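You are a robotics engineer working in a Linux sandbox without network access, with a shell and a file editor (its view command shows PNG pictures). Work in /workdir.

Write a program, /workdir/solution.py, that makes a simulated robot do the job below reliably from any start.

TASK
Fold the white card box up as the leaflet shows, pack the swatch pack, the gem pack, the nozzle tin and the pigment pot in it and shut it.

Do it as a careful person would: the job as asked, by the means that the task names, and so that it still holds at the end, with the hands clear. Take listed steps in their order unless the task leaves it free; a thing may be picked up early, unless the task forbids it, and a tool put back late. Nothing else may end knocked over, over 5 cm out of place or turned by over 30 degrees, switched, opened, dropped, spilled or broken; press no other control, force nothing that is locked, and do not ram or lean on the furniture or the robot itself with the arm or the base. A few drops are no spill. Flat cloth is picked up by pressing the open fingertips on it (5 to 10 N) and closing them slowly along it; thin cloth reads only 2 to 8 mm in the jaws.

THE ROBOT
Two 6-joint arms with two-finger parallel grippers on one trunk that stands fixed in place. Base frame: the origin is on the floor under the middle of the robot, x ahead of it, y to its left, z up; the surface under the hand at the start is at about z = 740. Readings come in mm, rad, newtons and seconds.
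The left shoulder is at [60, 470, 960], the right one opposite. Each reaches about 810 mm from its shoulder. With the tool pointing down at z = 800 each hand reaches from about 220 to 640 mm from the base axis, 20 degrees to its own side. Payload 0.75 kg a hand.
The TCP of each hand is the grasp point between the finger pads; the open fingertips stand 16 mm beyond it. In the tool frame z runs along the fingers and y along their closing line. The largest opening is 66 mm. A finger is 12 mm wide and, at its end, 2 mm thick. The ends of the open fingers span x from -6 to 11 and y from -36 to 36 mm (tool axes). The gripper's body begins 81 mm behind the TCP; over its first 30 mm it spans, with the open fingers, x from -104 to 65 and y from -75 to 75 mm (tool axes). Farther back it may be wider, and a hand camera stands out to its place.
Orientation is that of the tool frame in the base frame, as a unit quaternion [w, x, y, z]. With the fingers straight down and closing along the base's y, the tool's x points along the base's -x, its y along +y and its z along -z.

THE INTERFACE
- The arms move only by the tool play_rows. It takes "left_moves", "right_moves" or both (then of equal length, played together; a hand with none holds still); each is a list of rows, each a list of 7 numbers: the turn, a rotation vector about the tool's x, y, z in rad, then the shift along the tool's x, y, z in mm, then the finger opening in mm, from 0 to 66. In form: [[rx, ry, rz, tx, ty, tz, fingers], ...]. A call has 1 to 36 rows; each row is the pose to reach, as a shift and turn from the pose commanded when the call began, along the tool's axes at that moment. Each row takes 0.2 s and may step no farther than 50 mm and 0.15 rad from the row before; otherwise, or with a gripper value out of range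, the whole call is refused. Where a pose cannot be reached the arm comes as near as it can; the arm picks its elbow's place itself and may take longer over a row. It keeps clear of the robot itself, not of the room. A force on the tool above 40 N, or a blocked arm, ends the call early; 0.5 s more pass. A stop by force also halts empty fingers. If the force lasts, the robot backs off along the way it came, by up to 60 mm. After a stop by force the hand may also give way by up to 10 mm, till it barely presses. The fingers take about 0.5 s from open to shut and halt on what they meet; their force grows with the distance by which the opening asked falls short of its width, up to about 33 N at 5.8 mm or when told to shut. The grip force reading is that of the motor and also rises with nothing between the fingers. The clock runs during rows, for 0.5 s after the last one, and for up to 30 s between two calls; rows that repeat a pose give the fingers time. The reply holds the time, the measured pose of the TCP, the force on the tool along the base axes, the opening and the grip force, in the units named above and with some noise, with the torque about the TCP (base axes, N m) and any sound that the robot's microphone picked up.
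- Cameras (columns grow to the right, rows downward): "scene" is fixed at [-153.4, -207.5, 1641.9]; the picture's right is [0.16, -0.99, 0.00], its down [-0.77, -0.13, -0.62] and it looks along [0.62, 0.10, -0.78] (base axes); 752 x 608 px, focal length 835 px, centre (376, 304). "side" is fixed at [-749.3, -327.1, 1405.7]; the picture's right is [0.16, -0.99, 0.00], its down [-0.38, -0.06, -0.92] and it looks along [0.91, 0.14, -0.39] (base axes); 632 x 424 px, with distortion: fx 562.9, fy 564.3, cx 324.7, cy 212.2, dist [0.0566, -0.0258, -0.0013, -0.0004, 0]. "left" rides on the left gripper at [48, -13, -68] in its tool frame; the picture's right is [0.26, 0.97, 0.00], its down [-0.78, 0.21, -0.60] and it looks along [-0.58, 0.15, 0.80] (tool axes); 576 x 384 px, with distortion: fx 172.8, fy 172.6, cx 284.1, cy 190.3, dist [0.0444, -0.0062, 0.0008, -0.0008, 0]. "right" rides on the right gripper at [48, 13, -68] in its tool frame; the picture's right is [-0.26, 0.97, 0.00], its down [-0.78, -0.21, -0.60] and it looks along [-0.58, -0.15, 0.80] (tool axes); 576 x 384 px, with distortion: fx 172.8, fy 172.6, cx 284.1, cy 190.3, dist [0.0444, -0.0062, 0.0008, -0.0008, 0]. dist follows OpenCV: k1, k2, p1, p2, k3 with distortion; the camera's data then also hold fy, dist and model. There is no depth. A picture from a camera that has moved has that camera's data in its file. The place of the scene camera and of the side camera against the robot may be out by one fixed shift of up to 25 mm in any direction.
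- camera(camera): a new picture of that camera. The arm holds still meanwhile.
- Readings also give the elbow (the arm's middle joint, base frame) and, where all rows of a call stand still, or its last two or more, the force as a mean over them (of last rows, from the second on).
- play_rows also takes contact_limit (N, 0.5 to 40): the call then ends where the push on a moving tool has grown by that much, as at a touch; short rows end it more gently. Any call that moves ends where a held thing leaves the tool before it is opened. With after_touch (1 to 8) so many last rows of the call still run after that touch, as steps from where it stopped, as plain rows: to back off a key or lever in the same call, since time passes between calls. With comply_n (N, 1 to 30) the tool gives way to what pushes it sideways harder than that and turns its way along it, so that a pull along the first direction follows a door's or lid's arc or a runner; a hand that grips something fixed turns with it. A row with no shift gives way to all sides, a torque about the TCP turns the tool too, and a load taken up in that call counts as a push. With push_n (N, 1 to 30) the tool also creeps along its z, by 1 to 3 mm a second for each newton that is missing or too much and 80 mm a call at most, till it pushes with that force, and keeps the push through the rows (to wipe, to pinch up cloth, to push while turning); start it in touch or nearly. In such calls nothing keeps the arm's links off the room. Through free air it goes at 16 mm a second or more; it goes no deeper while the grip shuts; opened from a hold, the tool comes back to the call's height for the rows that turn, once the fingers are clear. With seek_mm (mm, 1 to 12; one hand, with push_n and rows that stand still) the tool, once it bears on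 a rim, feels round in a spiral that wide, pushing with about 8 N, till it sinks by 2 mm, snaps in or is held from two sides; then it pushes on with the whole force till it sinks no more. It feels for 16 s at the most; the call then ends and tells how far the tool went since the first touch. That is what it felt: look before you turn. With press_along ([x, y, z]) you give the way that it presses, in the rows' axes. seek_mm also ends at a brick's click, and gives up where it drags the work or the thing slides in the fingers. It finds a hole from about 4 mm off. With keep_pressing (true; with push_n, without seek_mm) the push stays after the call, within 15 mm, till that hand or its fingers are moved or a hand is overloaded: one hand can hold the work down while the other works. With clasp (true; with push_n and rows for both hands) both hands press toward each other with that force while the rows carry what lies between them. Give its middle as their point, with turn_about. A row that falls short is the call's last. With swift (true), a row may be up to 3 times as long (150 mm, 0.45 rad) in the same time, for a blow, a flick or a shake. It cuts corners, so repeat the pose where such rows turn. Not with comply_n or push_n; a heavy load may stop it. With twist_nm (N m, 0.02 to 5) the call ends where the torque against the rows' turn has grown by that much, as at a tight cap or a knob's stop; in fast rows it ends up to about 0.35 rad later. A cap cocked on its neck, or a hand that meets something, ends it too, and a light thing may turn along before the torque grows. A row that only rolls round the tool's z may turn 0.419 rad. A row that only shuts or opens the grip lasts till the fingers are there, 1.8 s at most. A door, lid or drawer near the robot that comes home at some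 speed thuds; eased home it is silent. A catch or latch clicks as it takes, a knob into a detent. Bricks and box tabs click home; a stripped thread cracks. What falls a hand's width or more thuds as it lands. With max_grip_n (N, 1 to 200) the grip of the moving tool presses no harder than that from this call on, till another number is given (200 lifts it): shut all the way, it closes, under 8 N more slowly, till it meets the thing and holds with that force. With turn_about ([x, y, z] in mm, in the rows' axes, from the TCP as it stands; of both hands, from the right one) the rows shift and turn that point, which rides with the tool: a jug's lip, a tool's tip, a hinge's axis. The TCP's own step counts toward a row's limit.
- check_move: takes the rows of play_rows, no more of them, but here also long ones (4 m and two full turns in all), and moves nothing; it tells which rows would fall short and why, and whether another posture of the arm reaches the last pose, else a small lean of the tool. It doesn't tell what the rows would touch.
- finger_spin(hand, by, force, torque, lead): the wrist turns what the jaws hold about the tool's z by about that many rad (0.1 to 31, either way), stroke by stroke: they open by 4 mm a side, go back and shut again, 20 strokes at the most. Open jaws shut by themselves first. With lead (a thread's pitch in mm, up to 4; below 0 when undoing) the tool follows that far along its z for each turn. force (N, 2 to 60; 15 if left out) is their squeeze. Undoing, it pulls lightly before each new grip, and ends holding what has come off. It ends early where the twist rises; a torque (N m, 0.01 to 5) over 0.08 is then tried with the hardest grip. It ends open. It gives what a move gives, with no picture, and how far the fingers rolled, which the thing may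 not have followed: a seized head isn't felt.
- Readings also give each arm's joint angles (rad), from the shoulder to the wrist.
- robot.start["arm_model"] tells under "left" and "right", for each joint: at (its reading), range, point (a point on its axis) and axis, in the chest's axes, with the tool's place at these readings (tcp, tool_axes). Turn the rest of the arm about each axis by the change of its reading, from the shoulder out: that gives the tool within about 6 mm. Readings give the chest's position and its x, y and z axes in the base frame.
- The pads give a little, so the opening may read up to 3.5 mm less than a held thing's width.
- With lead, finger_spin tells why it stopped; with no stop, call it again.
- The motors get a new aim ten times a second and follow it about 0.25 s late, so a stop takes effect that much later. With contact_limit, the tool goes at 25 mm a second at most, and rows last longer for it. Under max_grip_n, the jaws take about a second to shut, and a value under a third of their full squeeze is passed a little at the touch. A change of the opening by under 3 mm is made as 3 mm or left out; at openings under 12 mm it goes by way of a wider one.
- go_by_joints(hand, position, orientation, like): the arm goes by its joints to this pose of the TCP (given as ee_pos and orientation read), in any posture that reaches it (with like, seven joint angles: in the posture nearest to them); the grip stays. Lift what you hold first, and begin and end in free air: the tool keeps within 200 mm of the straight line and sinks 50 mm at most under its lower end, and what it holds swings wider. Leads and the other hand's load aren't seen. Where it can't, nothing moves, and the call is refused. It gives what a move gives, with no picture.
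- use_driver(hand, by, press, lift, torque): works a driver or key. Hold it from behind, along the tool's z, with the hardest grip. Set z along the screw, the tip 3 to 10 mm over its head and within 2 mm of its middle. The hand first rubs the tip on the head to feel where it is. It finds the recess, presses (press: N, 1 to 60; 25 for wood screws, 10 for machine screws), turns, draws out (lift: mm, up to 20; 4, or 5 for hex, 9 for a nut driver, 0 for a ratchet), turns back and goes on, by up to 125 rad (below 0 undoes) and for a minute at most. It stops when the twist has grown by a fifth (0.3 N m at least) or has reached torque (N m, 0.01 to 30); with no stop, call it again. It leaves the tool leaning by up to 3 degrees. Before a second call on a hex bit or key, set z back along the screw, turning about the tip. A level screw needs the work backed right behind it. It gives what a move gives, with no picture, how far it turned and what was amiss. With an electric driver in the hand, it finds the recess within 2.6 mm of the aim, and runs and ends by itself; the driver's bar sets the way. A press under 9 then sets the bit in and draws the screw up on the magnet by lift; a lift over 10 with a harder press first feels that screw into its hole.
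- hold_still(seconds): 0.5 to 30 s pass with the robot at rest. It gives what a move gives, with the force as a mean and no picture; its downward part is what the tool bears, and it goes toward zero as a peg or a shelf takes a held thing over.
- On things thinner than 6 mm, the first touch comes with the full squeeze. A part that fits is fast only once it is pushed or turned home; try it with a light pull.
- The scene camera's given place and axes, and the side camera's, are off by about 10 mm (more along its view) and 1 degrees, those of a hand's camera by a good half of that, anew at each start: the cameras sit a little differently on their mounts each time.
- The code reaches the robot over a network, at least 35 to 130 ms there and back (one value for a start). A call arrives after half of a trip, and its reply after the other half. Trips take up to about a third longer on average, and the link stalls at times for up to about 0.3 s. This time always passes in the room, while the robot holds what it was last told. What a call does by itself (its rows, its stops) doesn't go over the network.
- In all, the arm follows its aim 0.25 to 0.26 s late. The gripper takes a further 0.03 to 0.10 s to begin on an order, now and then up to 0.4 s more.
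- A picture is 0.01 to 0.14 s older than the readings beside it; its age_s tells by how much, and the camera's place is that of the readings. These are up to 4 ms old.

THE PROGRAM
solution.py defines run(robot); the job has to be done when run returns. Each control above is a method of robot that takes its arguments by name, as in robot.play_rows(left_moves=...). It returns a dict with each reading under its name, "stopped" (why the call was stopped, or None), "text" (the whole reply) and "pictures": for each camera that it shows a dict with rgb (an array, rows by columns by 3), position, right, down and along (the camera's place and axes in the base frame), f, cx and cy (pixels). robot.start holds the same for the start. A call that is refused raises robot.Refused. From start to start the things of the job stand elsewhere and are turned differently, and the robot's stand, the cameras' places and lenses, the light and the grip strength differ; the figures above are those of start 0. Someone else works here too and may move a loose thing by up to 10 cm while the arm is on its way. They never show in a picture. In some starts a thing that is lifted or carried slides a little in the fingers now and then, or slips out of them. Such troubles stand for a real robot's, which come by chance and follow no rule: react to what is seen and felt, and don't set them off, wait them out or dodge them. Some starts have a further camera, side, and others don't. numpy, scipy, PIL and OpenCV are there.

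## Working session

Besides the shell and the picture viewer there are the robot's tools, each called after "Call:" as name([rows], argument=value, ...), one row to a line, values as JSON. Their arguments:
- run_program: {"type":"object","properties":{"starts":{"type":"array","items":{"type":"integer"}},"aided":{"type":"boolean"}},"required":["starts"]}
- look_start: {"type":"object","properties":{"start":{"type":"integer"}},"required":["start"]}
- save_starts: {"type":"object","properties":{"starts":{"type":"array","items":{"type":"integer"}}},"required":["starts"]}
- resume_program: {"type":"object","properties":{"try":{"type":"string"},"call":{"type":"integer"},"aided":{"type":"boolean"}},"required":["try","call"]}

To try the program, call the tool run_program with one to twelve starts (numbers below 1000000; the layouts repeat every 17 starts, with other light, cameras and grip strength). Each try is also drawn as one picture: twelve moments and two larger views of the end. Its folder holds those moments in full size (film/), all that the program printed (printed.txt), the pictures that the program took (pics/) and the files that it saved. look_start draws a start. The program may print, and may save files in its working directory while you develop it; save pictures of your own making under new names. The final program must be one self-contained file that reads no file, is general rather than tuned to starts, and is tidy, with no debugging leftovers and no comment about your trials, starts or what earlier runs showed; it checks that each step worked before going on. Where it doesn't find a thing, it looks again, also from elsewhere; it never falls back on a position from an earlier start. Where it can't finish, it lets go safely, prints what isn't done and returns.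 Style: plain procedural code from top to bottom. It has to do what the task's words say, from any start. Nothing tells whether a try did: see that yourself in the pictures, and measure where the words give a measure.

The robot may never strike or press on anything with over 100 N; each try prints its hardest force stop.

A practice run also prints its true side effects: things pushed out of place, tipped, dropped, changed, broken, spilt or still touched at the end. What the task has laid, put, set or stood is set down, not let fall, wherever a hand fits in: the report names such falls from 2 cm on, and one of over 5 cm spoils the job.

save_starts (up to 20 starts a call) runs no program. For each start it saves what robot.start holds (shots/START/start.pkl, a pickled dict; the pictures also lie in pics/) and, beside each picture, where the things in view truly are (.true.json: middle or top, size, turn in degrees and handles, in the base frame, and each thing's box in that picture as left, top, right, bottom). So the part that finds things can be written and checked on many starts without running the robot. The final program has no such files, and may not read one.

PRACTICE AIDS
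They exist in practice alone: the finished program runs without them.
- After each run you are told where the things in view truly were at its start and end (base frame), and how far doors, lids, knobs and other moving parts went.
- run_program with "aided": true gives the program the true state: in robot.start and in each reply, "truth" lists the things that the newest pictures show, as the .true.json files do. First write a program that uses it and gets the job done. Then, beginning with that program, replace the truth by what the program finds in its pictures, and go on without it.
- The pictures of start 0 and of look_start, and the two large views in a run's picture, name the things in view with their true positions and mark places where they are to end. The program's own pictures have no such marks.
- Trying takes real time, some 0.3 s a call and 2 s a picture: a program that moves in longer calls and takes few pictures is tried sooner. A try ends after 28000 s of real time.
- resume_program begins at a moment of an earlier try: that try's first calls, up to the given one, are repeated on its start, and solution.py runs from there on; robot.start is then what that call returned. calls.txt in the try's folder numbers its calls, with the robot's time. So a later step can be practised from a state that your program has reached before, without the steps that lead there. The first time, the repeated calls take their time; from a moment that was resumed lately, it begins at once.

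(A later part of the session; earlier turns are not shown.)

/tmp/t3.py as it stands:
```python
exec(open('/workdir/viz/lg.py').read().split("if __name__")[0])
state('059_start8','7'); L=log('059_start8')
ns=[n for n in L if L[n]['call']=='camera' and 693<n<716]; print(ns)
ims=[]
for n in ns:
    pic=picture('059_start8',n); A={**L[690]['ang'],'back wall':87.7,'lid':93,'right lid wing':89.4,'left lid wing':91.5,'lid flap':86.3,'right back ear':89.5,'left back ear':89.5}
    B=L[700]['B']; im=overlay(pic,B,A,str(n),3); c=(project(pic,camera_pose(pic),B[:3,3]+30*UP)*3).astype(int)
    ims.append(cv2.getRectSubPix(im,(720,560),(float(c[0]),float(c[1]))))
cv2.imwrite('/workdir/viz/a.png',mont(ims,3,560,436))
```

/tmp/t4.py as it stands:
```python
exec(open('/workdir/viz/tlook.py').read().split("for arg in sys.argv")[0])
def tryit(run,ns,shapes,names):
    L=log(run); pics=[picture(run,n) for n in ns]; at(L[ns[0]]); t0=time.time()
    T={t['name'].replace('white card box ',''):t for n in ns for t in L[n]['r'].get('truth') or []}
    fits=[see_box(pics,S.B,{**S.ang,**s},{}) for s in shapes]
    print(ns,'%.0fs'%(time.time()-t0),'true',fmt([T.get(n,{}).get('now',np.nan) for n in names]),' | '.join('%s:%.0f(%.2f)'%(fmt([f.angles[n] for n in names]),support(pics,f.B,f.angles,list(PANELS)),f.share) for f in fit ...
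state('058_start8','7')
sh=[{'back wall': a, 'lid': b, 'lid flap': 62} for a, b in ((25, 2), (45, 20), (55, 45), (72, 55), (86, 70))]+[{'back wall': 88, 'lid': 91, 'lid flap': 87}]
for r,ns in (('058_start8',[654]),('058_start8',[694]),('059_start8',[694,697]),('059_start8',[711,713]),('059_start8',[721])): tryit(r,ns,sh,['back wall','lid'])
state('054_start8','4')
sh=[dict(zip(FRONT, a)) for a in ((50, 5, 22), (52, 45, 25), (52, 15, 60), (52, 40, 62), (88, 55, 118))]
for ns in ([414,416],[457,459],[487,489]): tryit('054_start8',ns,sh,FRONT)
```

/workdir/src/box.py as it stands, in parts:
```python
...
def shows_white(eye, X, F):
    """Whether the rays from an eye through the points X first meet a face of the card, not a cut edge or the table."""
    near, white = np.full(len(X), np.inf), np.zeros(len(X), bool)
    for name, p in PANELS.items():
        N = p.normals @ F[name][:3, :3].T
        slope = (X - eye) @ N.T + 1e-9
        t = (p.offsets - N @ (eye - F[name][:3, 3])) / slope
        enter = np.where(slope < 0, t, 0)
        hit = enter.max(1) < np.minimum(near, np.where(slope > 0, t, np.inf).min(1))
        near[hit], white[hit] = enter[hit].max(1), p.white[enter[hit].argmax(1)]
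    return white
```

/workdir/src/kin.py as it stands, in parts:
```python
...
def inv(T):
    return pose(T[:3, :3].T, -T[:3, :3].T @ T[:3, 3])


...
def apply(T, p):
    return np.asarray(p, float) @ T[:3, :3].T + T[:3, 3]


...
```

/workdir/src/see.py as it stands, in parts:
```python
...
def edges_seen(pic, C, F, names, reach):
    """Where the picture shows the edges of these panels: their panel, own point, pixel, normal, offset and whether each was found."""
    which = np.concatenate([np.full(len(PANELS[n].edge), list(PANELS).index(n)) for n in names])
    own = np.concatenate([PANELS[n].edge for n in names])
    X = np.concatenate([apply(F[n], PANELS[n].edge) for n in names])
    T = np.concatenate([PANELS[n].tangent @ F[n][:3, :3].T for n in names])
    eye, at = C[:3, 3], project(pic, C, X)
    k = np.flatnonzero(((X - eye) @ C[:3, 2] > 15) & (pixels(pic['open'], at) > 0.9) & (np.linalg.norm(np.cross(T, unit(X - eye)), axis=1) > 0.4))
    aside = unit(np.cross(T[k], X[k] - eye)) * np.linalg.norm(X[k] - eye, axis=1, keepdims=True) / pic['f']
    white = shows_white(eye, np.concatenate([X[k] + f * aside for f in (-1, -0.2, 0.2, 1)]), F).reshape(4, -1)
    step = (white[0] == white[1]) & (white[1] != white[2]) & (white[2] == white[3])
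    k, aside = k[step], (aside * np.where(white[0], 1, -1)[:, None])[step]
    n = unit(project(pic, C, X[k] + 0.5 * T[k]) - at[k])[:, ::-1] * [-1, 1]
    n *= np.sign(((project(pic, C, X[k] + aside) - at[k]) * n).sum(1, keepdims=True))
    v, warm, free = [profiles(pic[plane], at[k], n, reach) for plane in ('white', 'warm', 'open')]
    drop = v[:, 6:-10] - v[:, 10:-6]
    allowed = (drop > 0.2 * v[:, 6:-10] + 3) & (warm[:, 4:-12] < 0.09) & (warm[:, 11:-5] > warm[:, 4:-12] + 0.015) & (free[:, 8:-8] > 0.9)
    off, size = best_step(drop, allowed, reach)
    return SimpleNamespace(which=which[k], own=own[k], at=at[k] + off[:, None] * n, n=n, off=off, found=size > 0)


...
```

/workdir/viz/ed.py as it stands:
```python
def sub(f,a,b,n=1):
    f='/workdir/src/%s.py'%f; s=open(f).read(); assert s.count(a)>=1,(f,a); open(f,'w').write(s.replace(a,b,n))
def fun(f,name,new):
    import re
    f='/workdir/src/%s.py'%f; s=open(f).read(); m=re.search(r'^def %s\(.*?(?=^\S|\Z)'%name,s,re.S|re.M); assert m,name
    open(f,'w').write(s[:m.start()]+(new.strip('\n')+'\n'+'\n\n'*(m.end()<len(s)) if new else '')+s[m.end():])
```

```bash
cd /workdir && python3 - <<'E'
exec(open('/workdir/viz/ed.py').read())
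sub('box','''    return white''','''    if F['lid'][2, 2] < -0.95:
        white &= (np.abs(apply(inv(F['base']), eye + near.clip(0, 9)[:, None] * (X - eye)) - [-3, 0, 26]) > [72, 85.6, 26]).any(1)
    return white''')
sub('box','"""Whether the rays from an eye through the points X first meet a face of the card, not a cut edge or the table."""','"""Whether the rays from an eye through the points X first meet a face of the card: not a cut edge, the table or the dark under the lid."""')
sub('see','''(warm[:, 11:-5] > warm[:, 4:-12] + 0.015) & (free[:, 8:-8] > 0.9)
''','''(free[:, 8:-8] > 0.9)
    allowed &= (warm[:, 11:-5] > warm[:, 4:-12] + 0.015) | (drop > 0.4 * v[:, 6:-10]) & (F['lid'][2, 2] < -0.95)
''')
E
python3 /tmp/t4.py | head -5 | cut -c1-200; python3 /tmp/t3.py
```

```text
[654] 3s true 23,-1 24,-2:181(0.91) | 30,23:75(0.65) | 39,32:22(0.57) | 86,60:-66(0.37) | 101,79:42(0.65) | 88,89:39(0.68)
[694] 2s true nan,88 25,2:55(0.64) | 45,20:54(0.62) | 46,45:54(0.63) | 79,63:-54(0.30) | 88,88:125(0.85) | 87,89:204(0.89)
[694, 697] 4s true 88,92 22,2:51(0.66) | 30,20:45(0.62) | 36,31:50(0.62) | 86,87:195(0.64) | 100,91:80(0.42) | 86,88:185(0.65)
[711, 713] 5s true 88,93 40,2:-265(0.44) | 59,35:-254(0.28) | 77,51:-160(0.25) | 87,42:-83(0.43) | 88,87:213(0.70) | 88,92:189(0.76)
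[721] 3s true 88,93 40,2:-166(0.41) | 61,29:-130(0.56) | 65,43:-115(0.35) | 74,40:-29(0.47) | 98,80:134(0.71) | 88,93:97(0.82)
[694, 697, 699, 711, 713, 715]
```

View /workdir/viz/a.png

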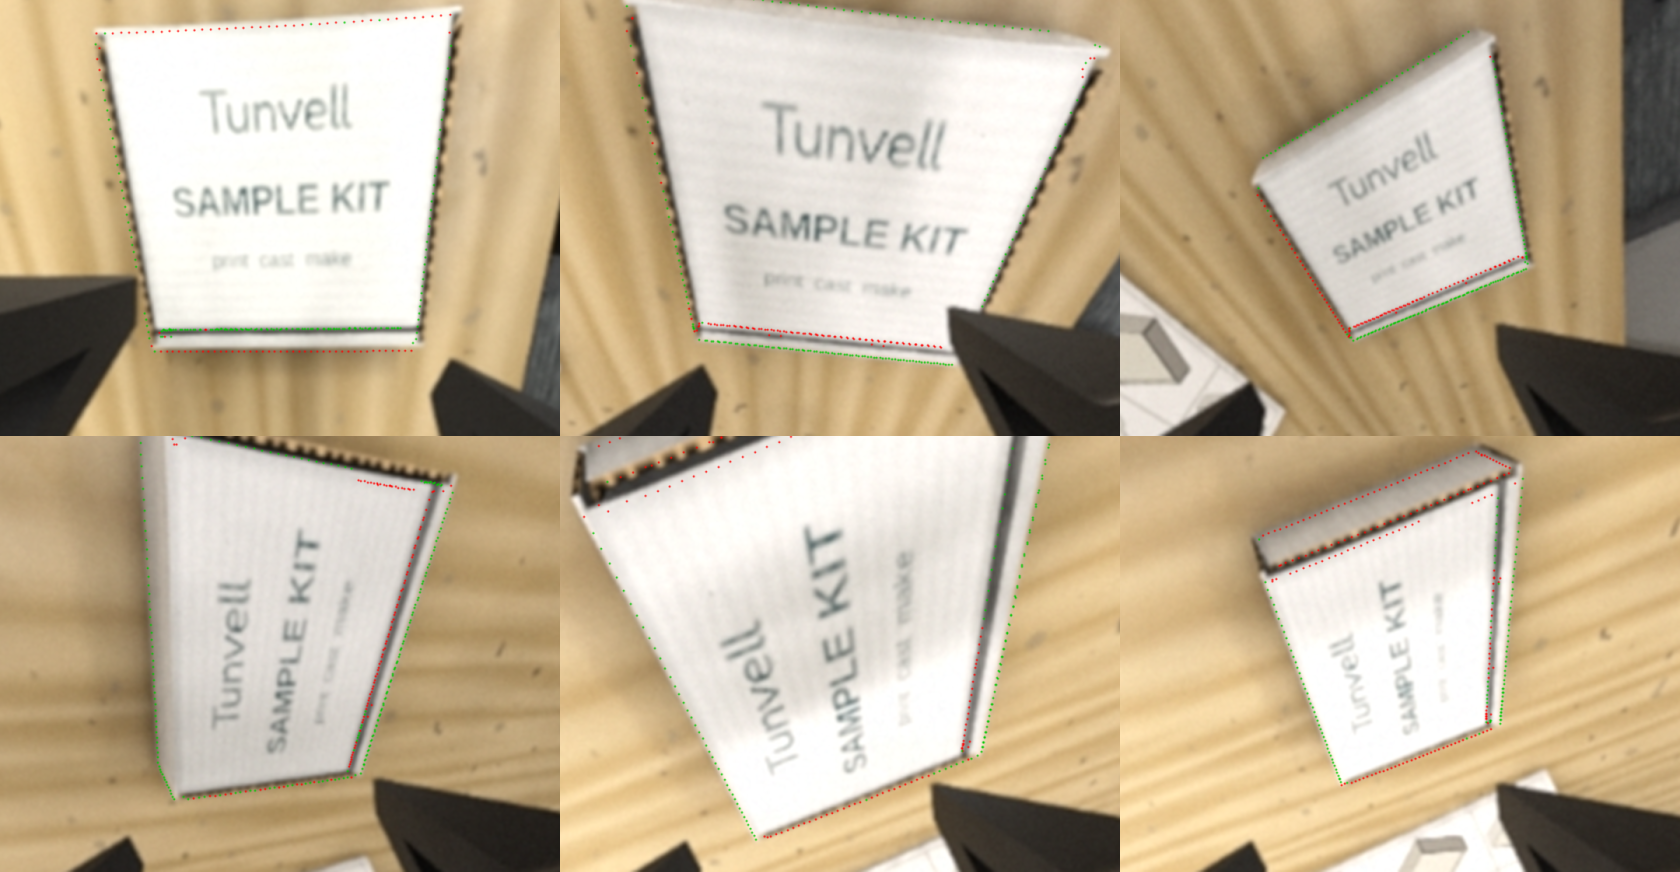

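```bash
cd /workdir && ls && wc -l src/*.py && cat mk.sh
```

```text
__pycache__
mk.sh
old
out.sh
pics
runs
shots
solution.py
src
start0
viz
   99 src/box.py
  173 src/ctl.py
   96 src/dev.py
    1 src/expA.py
    1 src/expB.py
  139 src/find.py
  336 src/fold.py
   94 src/job.py
  155 src/kin.py
  110 src/look.py
  249 src/plan.py
  130 src/see.py
  334 src/task.py
  101 src/vis.py
 2018 total
#!/bin/bash
cd /workdir; cat src/{kin,ctl,box,vis,see,find,plan,look,task,fold,job}.py ${1:+src/dev.py} $1 > solution.py; python3 -m py_compile solution.py
```

```bash
cd /workdir && cat src/box.py && cat src/see.py
```

```text
# ---------------------------------------------------------------- the box

CARD = 3.0


def make_panels():
    """Each panel: its parent, its crease's frame in the flat blank (x outward, z up) and its outline about that crease."""
    def whole(half):
        return half + [(u, -v) for u, v in half[::-1]]
    flat = [('base', None, 0, 0, 0, whole([(-76.6, 86.5), (76.6, 86.5)])),
            ('front wall', 'base', 76.6, 0, 0, whole([(76.6, 86.5), (129.5, 86.5)])),
            ('wall top', 'front wall', 129.5, 0, 0, whole([(129.5, 84), (136.3, 84)])),
            ('inner wall', 'wall top', 136.3, 0, 0, whole([(136.3, 83.8), (186.9, 81.1), (187.1, 63.3), (190.1, 61.3), (190.1, 31.2), (187.1, 29.6)])),
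            ('back wall', 'base', -76.6, 0, 180, whole([(-76.6, 86.5), (-129.8, 86.5)])),
            ('lid', 'back wall', -129.8, 0, 180, whole([(-129.8, 82.5), (-272.5, 82.5)])),
            ('lid flap', 'lid', -272.5, 0, 180, whole([(-272.5, 77.6), (-317.8, 65.9)]))]
    ear = [(73.2, 89.5), (132.5, 89.5), (132.5, 128.1), (112.6, 138.1), (73.2, 138.1)]
    wing = [(-135.5, 82), (-137.5, 91.8), (-145.2, 102.9), (-161.1, 115.1), (-184.9, 127.6), (-248.4, 127.7), (-266.4, 82)]
    for side, s in (('right', 1), ('left', -1)):
        flat += [(side + ' side', 'base', 0, 86.5 * s, 90 * s, [(u, v * s) for u, v in [(-73.2, 86.5), (73.2, 86.5), (73.2, 140), (-73.2, 140)]]),
                 (side + ' front ear', side + ' side', 73.2, 113.5 * s, 0, [(u, v * s) for u, v in ear]),
                 (side + ' back ear', side + ' side', -73.2, 113.5 * s, 180, [(-u, v * s) for u, v in ear]),
                 (side + ' lid wing', 'lid', -216, 82 * s, 90 * s, [(u, v * s) for u, v in wing])]
    panels = {}
    for name, parent, u, v, heading, outline in flat:
        F = pose(rz(np.radians(heading)), [u, v, CARD / 2])
        rim = apply(inv(F), [(a, b, CARD / 2) for a, b in outline])
        if (rim[:, 0] * np.roll(rim[:, 1], -1) - rim[:, 1] * np.roll(rim[:, 0], -1)).sum() < 0:
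            rim = rim[::-1]
        dots = [a + (b - a) * f for a, b in zip(rim, np.roll(rim, -1, 0)) for f in np.arange(0, 1, 1 / np.ceil(np.linalg.norm(b - a) / 11))]
        face = [(r, w, 0) for r in np.arange(rim[:, 0].min() + 18, rim[:, 0].max() - 8, 18) for w in np.arange(-81, 82, 18)
                if cv2.pointPolygonTest(rim[:, :2].astype(np.float32), (float(r), float(w)), True) > 5]
        panels[name] = SimpleNamespace(parent=parent, flat=F, rim=rim, face=np.reshape(face, (-1, 3)), dots=np.array(dots + face), length=rim[:, 0].max())
    for name, p in panels.items():
        creases = [inv(c.flat) @ p.flat for n, c in panels.items() if name in (n, c.parent) and n != 'base']
        hull = np.pad(cv2.convexHull(p.rim[:, :2].astype(np.float32))[:, 0], ((0, 0), (0, 1)))
        ends = np.roll(hull, -1, 0)
        p.normals = np.r_[np.cross(unit(ends - hull), UP), [UP, -UP]]
        p.offsets = np.r_[(p.normals[:-2] * hull).sum(1), CARD / 2, CARD / 2]
        p.white = np.array([any(max(abs(apply(T, [a, b])[:, 0])) < 1 for T in creases) for a, b in zip(hull, ends)] + [True, True])
        edges = [(a + unit(b - a) * s + z * UP, unit(b - a)) for a, b in zip(p.rim, np.roll(p.rim, -1, 0))
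                 for s in np.arange(2.5, np.linalg.norm(b - a) - 2, 4) for z in (CARD / 2, -CARD / 2)]
        p.edge, p.tangent = np.swapaxes(edges, 0, 1)
    return panels


PANELS = make_panels()


def frames(B, angles):
    """The frame of every panel for a pose of the base and the creases' angles in degrees."""
    out = {'base': B @ PANELS['base'].flat}
    for name, p in list(PANELS.items())[1:]:
        out[name] = out[p.parent] @ inv(PANELS[p.parent].flat) @ p.flat @ pitch(angles[name])
    return out


def pitch(degrees):
    """The turn that lifts a panel about its crease."""
    return pose(ry(-np.radians(degrees)), [0, 0, 0])


def crease_frame(name):
    return frames(S.B, {**S.ang, name: 0})[name]


def box_dots(names=PANELS, changes=None):
    F = frames(S.B, {**S.ang, **(changes or {})})
    return np.concatenate([apply(F[n], PANELS[n].dots) for n in names])


def raised_dots(changes=None, without=()):
    """Points on the parts of the box that stand off the table."""
    dots = box_dots([n for n in PANELS if n not in without], changes)
    return dots[dots[:, 2] > S.B[2, 3] + 7]


def family(names):
    """The panels named and all that hang on them."""
    out = []
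    for n, p in PANELS.items():
        out += [n] * (n in names or p.parent in out)
    return out


def shows_white(eye, X, F):
    """Whether the rays from an eye through the points X first meet a face of the card: not a cut edge, the table or the dark under the lid."""
    near, white = np.full(len(X), np.inf), np.zeros(len(X), bool)
    for name, p in PANELS.items():
        N = p.normals @ F[name][:3, :3].T
        slope = (X - eye) @ N.T + 1e-9
        t = (p.offsets - N @ (eye - F[name][:3, 3])) / slope
        enter = np.where(slope < 0, t, 0)
        hit = enter.max(1) < np.minimum(near, np.where(slope > 0, t, np.inf).min(1))
        near[hit], white[hit] = enter[hit].max(1), p.white[enter[hit].argmax(1)]
    if F['lid'][2, 2] < -0.95:
        white &= (np.abs(apply(inv(F['base']), eye + near.clip(0, 9)[:, None] * (X - eye)) - [-3, 0, 26]) > [72, 85.6, 26]).any(1)
    return white

# ---------------------------------------------------------------- seeing the box

HINGES = list(PANELS)[1:]
FLAT = dict.fromkeys(PANELS, 0.0)


def box_pose(x):
    return pose(rz(x[2]), [x[0], x[1], x[3]])


def place_of(B):
    return np.array([B[0, 3], B[1, 3], np.arctan2(B[1, 0], B[0, 0]), B[2, 3]])


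def edges_seen(pic, C, F, names, reach):
    """Where the picture shows the edges of these panels: their panel, own point, pixel, normal, offset and whether each was found."""
    which = np.concatenate([np.full(len(PANELS[n].edge), list(PANELS).index(n)) for n in names])
    own = np.concatenate([PANELS[n].edge for n in names])
    X = np.concatenate([apply(F[n], PANELS[n].edge) for n in names])
    T = np.concatenate([PANELS[n].tangent @ F[n][:3, :3].T for n in names])
    eye, at = C[:3, 3], project(pic, C, X)
    k = np.flatnonzero(((X - eye) @ C[:3, 2] > 15) & (pixels(pic['open'], at) > 0.9) & (np.linalg.norm(np.cross(T, unit(X - eye)), axis=1) > 0.4))
    aside = unit(np.cross(T[k], X[k] - eye)) * np.linalg.norm(X[k] - eye, axis=1, keepdims=True) / pic['f']
    white = shows_white(eye, np.concatenate([X[k] + f * aside for f in (-1, -0.2, 0.2, 1)]), F).reshape(4, -1)
    step = (white[0] == white[1]) & (white[1] != white[2]) & (white[2] == white[3])
    k, aside = k[step], (aside * np.where(white[0], 1, -1)[:, None])[step]
    n = unit(project(pic, C, X[k] + 0.5 * T[k]) - at[k])[:, ::-1] * [-1, 1]
    n *= np.sign(((project(pic, C, X[k] + aside) - at[k]) * n).sum(1, keepdims=True))
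    v, warm, free = [profiles(pic[plane], at[k], n, reach) for plane in ('white', 'warm', 'open')]
    drop = v[:, 6:-10] - v[:, 10:-6]
    allowed = (drop > 0.2 * v[:, 6:-10] + 3) & (warm[:, 4:-12] < 0.09) & (free[:, 8:-8] > 0.9)
    allowed &= (warm[:, 11:-5] > warm[:, 4:-12] + 0.015) | (drop > 0.4 * v[:, 6:-10]) & (F['lid'][2, 2] < -0.95)
    off, size = best_step(drop, allowed, reach)
    return SimpleNamespace(which=which[k], own=own[k], at=at[k] + off[:, None] * n, n=n, off=off, found=size > 0)


def misses(pic, C, F, e):
    T = np.array(list(F.values()))[e.which[e.found]]
    X = (T[:, :3, :3] @ e.own[e.found, :, None])[..., 0] + T[:, :3, 3]
    return ((project(pic, C, X) - e.at[e.found]) * e.n[e.found]).sum(1)


def support(pics, B, angles, names, reach=3):
    """How much the pictures speak for these panels: their edges are found, and no wood or colour shows within them."""
    F, score = frames(B, angles), 0
    face = np.concatenate([apply(F[n], PANELS[n].face) for n in names])
    for pic in pics:
        e, at = edges_seen(pic, camera_pose(pic), F, names, reach), project(pic, camera_pose(pic), face)
        score += (e.found * np.exp(-2 * (e.off / reach) ** 2) - 0.3).sum() - 2 * (pixels(pic['warm'] * pic['open'], at) > 0.1).sum()
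    return score


def fit_box(pics, B, angles, names, reaches):
    """The base's pose and the creases' angles from the edges of the panels named, with the share of them that agrees."""
    free = [n for n in HINGES if angles[n] != 0 and n not in S.fast]
    x = x0 = np.r_[place_of(B)[:3], [angles[n] for n in free]]
    views = [(pic, camera_pose(pic)) for pic in pics]

    def shape(y):
        return box_pose(np.r_[y[:3], B[2, 3]]), {**angles, **dict(zip(free, y[3:]))}

    def miss(y):
        F = frames(*shape(y))
        return np.concatenate([misses(pic, C, F, e) for (pic, C), e in zip(views, seen)])
    for reach in reaches:
        seen = [edges_seen(pic, C, frames(*shape(x)), names, reach) for pic, C in views]
        x, H, r = solve(miss, x, x0, [8, 8, 0.06] + [4.0] * len(free), max(reach / 5, 0.6), 2)
    agree = np.bincount(np.concatenate([e.which[e.found] for e in seen])[np.abs(r) < 1.3], minlength=len(PANELS))
    count = np.bincount(np.concatenate([e.which for e in seen]), minlength=len(PANELS))
    return SimpleNamespace(B=shape(x)[0], angles=shape(x)[1], agree=dict(zip(PANELS, agree)), count=dict(zip(PANELS, count)),
                           share=agree.sum() / (count.sum() + 10), sd=np.sqrt(np.diag(np.linalg.inv(H))))


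def see_box(pics, B, angles, ranges):
    """Fit the box, where each crease in `ranges` may stand anywhere between two angles."""
    fit = fit_box(pics, B, angles, [n for n in PANELS if n not in family(ranges)], (14, 9, 5, 3))
    angles = fit.angles
    for name in [n for n in HINGES if n in ranges or (angles[n] != 0 and n not in S.fast)]:
        tries = np.arange(*ranges.get(name, (angles[name] - 15, angles[name] + 16)), 3.0) + 1e-3
        names = [n for n in family([name]) if n == name or n not in family(set(ranges) - {name})]
        scores = [support(pics, fit.B, {**angles, name: a}, names) - abs(a - angles[name]) / (12 if name in ranges else 3) for a in tries]
        angles[name] = tries[np.argmax(scores)]
    return fit_box(pics, fit.B, angles, list(PANELS), (4, 3, 2))


def fit_flat(pic, C0):
    """The camera's pose in the frame of the flat blank, its information and the count of edge points that agree."""
    F, x = frames(np.eye(4), FLAT), np.zeros(6)
    for reach in (24, 18, 12, 8, 5, 3, 2):
        e = edges_seen(pic, C0 @ dpose(x), F, list(PANELS), reach)
        x, H, r = solve(lambda y: misses(pic, C0 @ dpose(y), F, e), x, np.zeros(6), [0.08] * 3 + [25] * 3, max(reach / 6, 0.4))
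    return SimpleNamespace(hand=pic['cam'], q=pic['q'].get(pic['cam']), C=C0 @ dpose(x), H=H, agree=(np.abs(r) < 0.8).sum(), count=len(e.at))


def see_flat(pic, B):
    """fit_flat from several first guesses."""
    fits = []
    for w in ([0, 0], [0.07, 0], [-0.07, 0], [0, 0.07], [0, -0.07]):
        fits.append(fit_flat(pic, inv(B) @ camera_pose(pic) @ dpose(w + [0, 0, 0, 0])))
        if fits[-1].agree > max(0.8 * fits[-1].count, 100):
            break
    return max(fits, key=lambda f: f.agree)


def calibrate():
    """Joint offsets, camera mounts and the blank's poses that explain all views of the flat blank."""
    count = len(S.places)
    x0 = np.concatenate([np.r_[np.zeros(6), S.mounts[h][0]] for h in SIDE] + [[740.0]] + [p[:3] for p in S.places])
    x = np.concatenate([np.r_[S.arm[h].off, dlog(inv(MOUNT[h]) @ S.arm[h].mount)] for h in SIDE] + [[S.places[0][3]]] + [p[:3] for p in S.places])
    W = np.diag(np.concatenate([[0.015, 0.006, 0.006, 0.05, 0.05, 0.06] + [1.0] * 6] * 2 + [[1.0]] + [[200.0, 200.0, 1.0]] * count) ** -2.0)
    for k, h in enumerate(SIDE):
        W[12 * k + 6:12 * k + 12, 12 * k + 6:12 * k + 12] = np.linalg.inv(np.linalg.inv(S.mounts[h][1]) + np.diag([0.002] * 3 + [0.3] * 3) ** 2)
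    whiten = [np.linalg.inv(np.linalg.cholesky(0.3 * np.linalg.inv(v.H) + np.diag([0.002] * 3 + [0.5] * 3) ** 2)) for v in S.views]

    def miss(y):
        out = []
        for v, L in zip(S.views, whiten):
            k, j = 12 * list(SIDE).index(v.hand), 25 + 3 * v.place
            C = inv(box_pose(np.r_[y[j:j + 3], y[24]])) @ fk(v.hand, v.q + y[k:k + 6]) @ MOUNT[v.hand] @ dpose(y[k + 6:k + 12])
            out.append(L @ dlog(inv(v.C) @ C))
        return np.concatenate(out) / 4
    for scale in (4.0, 1.0, 0.5):
        x, _, r = solve(miss, x, x0, W * (0.125 / scale) ** 2, scale, 2)
    for k, h in enumerate(SIDE):
        S.arm[h].off, S.arm[h].mount = x[12 * k:12 * k + 6], MOUNT[h] @ dpose(x[12 * k + 6:12 * k + 12])
    S.places = [np.r_[x[25 + 3 * j:28 + 3 * j], x[24]] for j in range(count)]
    S.B = box_pose(S.places[-1])
    return np.sqrt((4 * r.reshape(-1, 6)) ** 2).mean(1)
```

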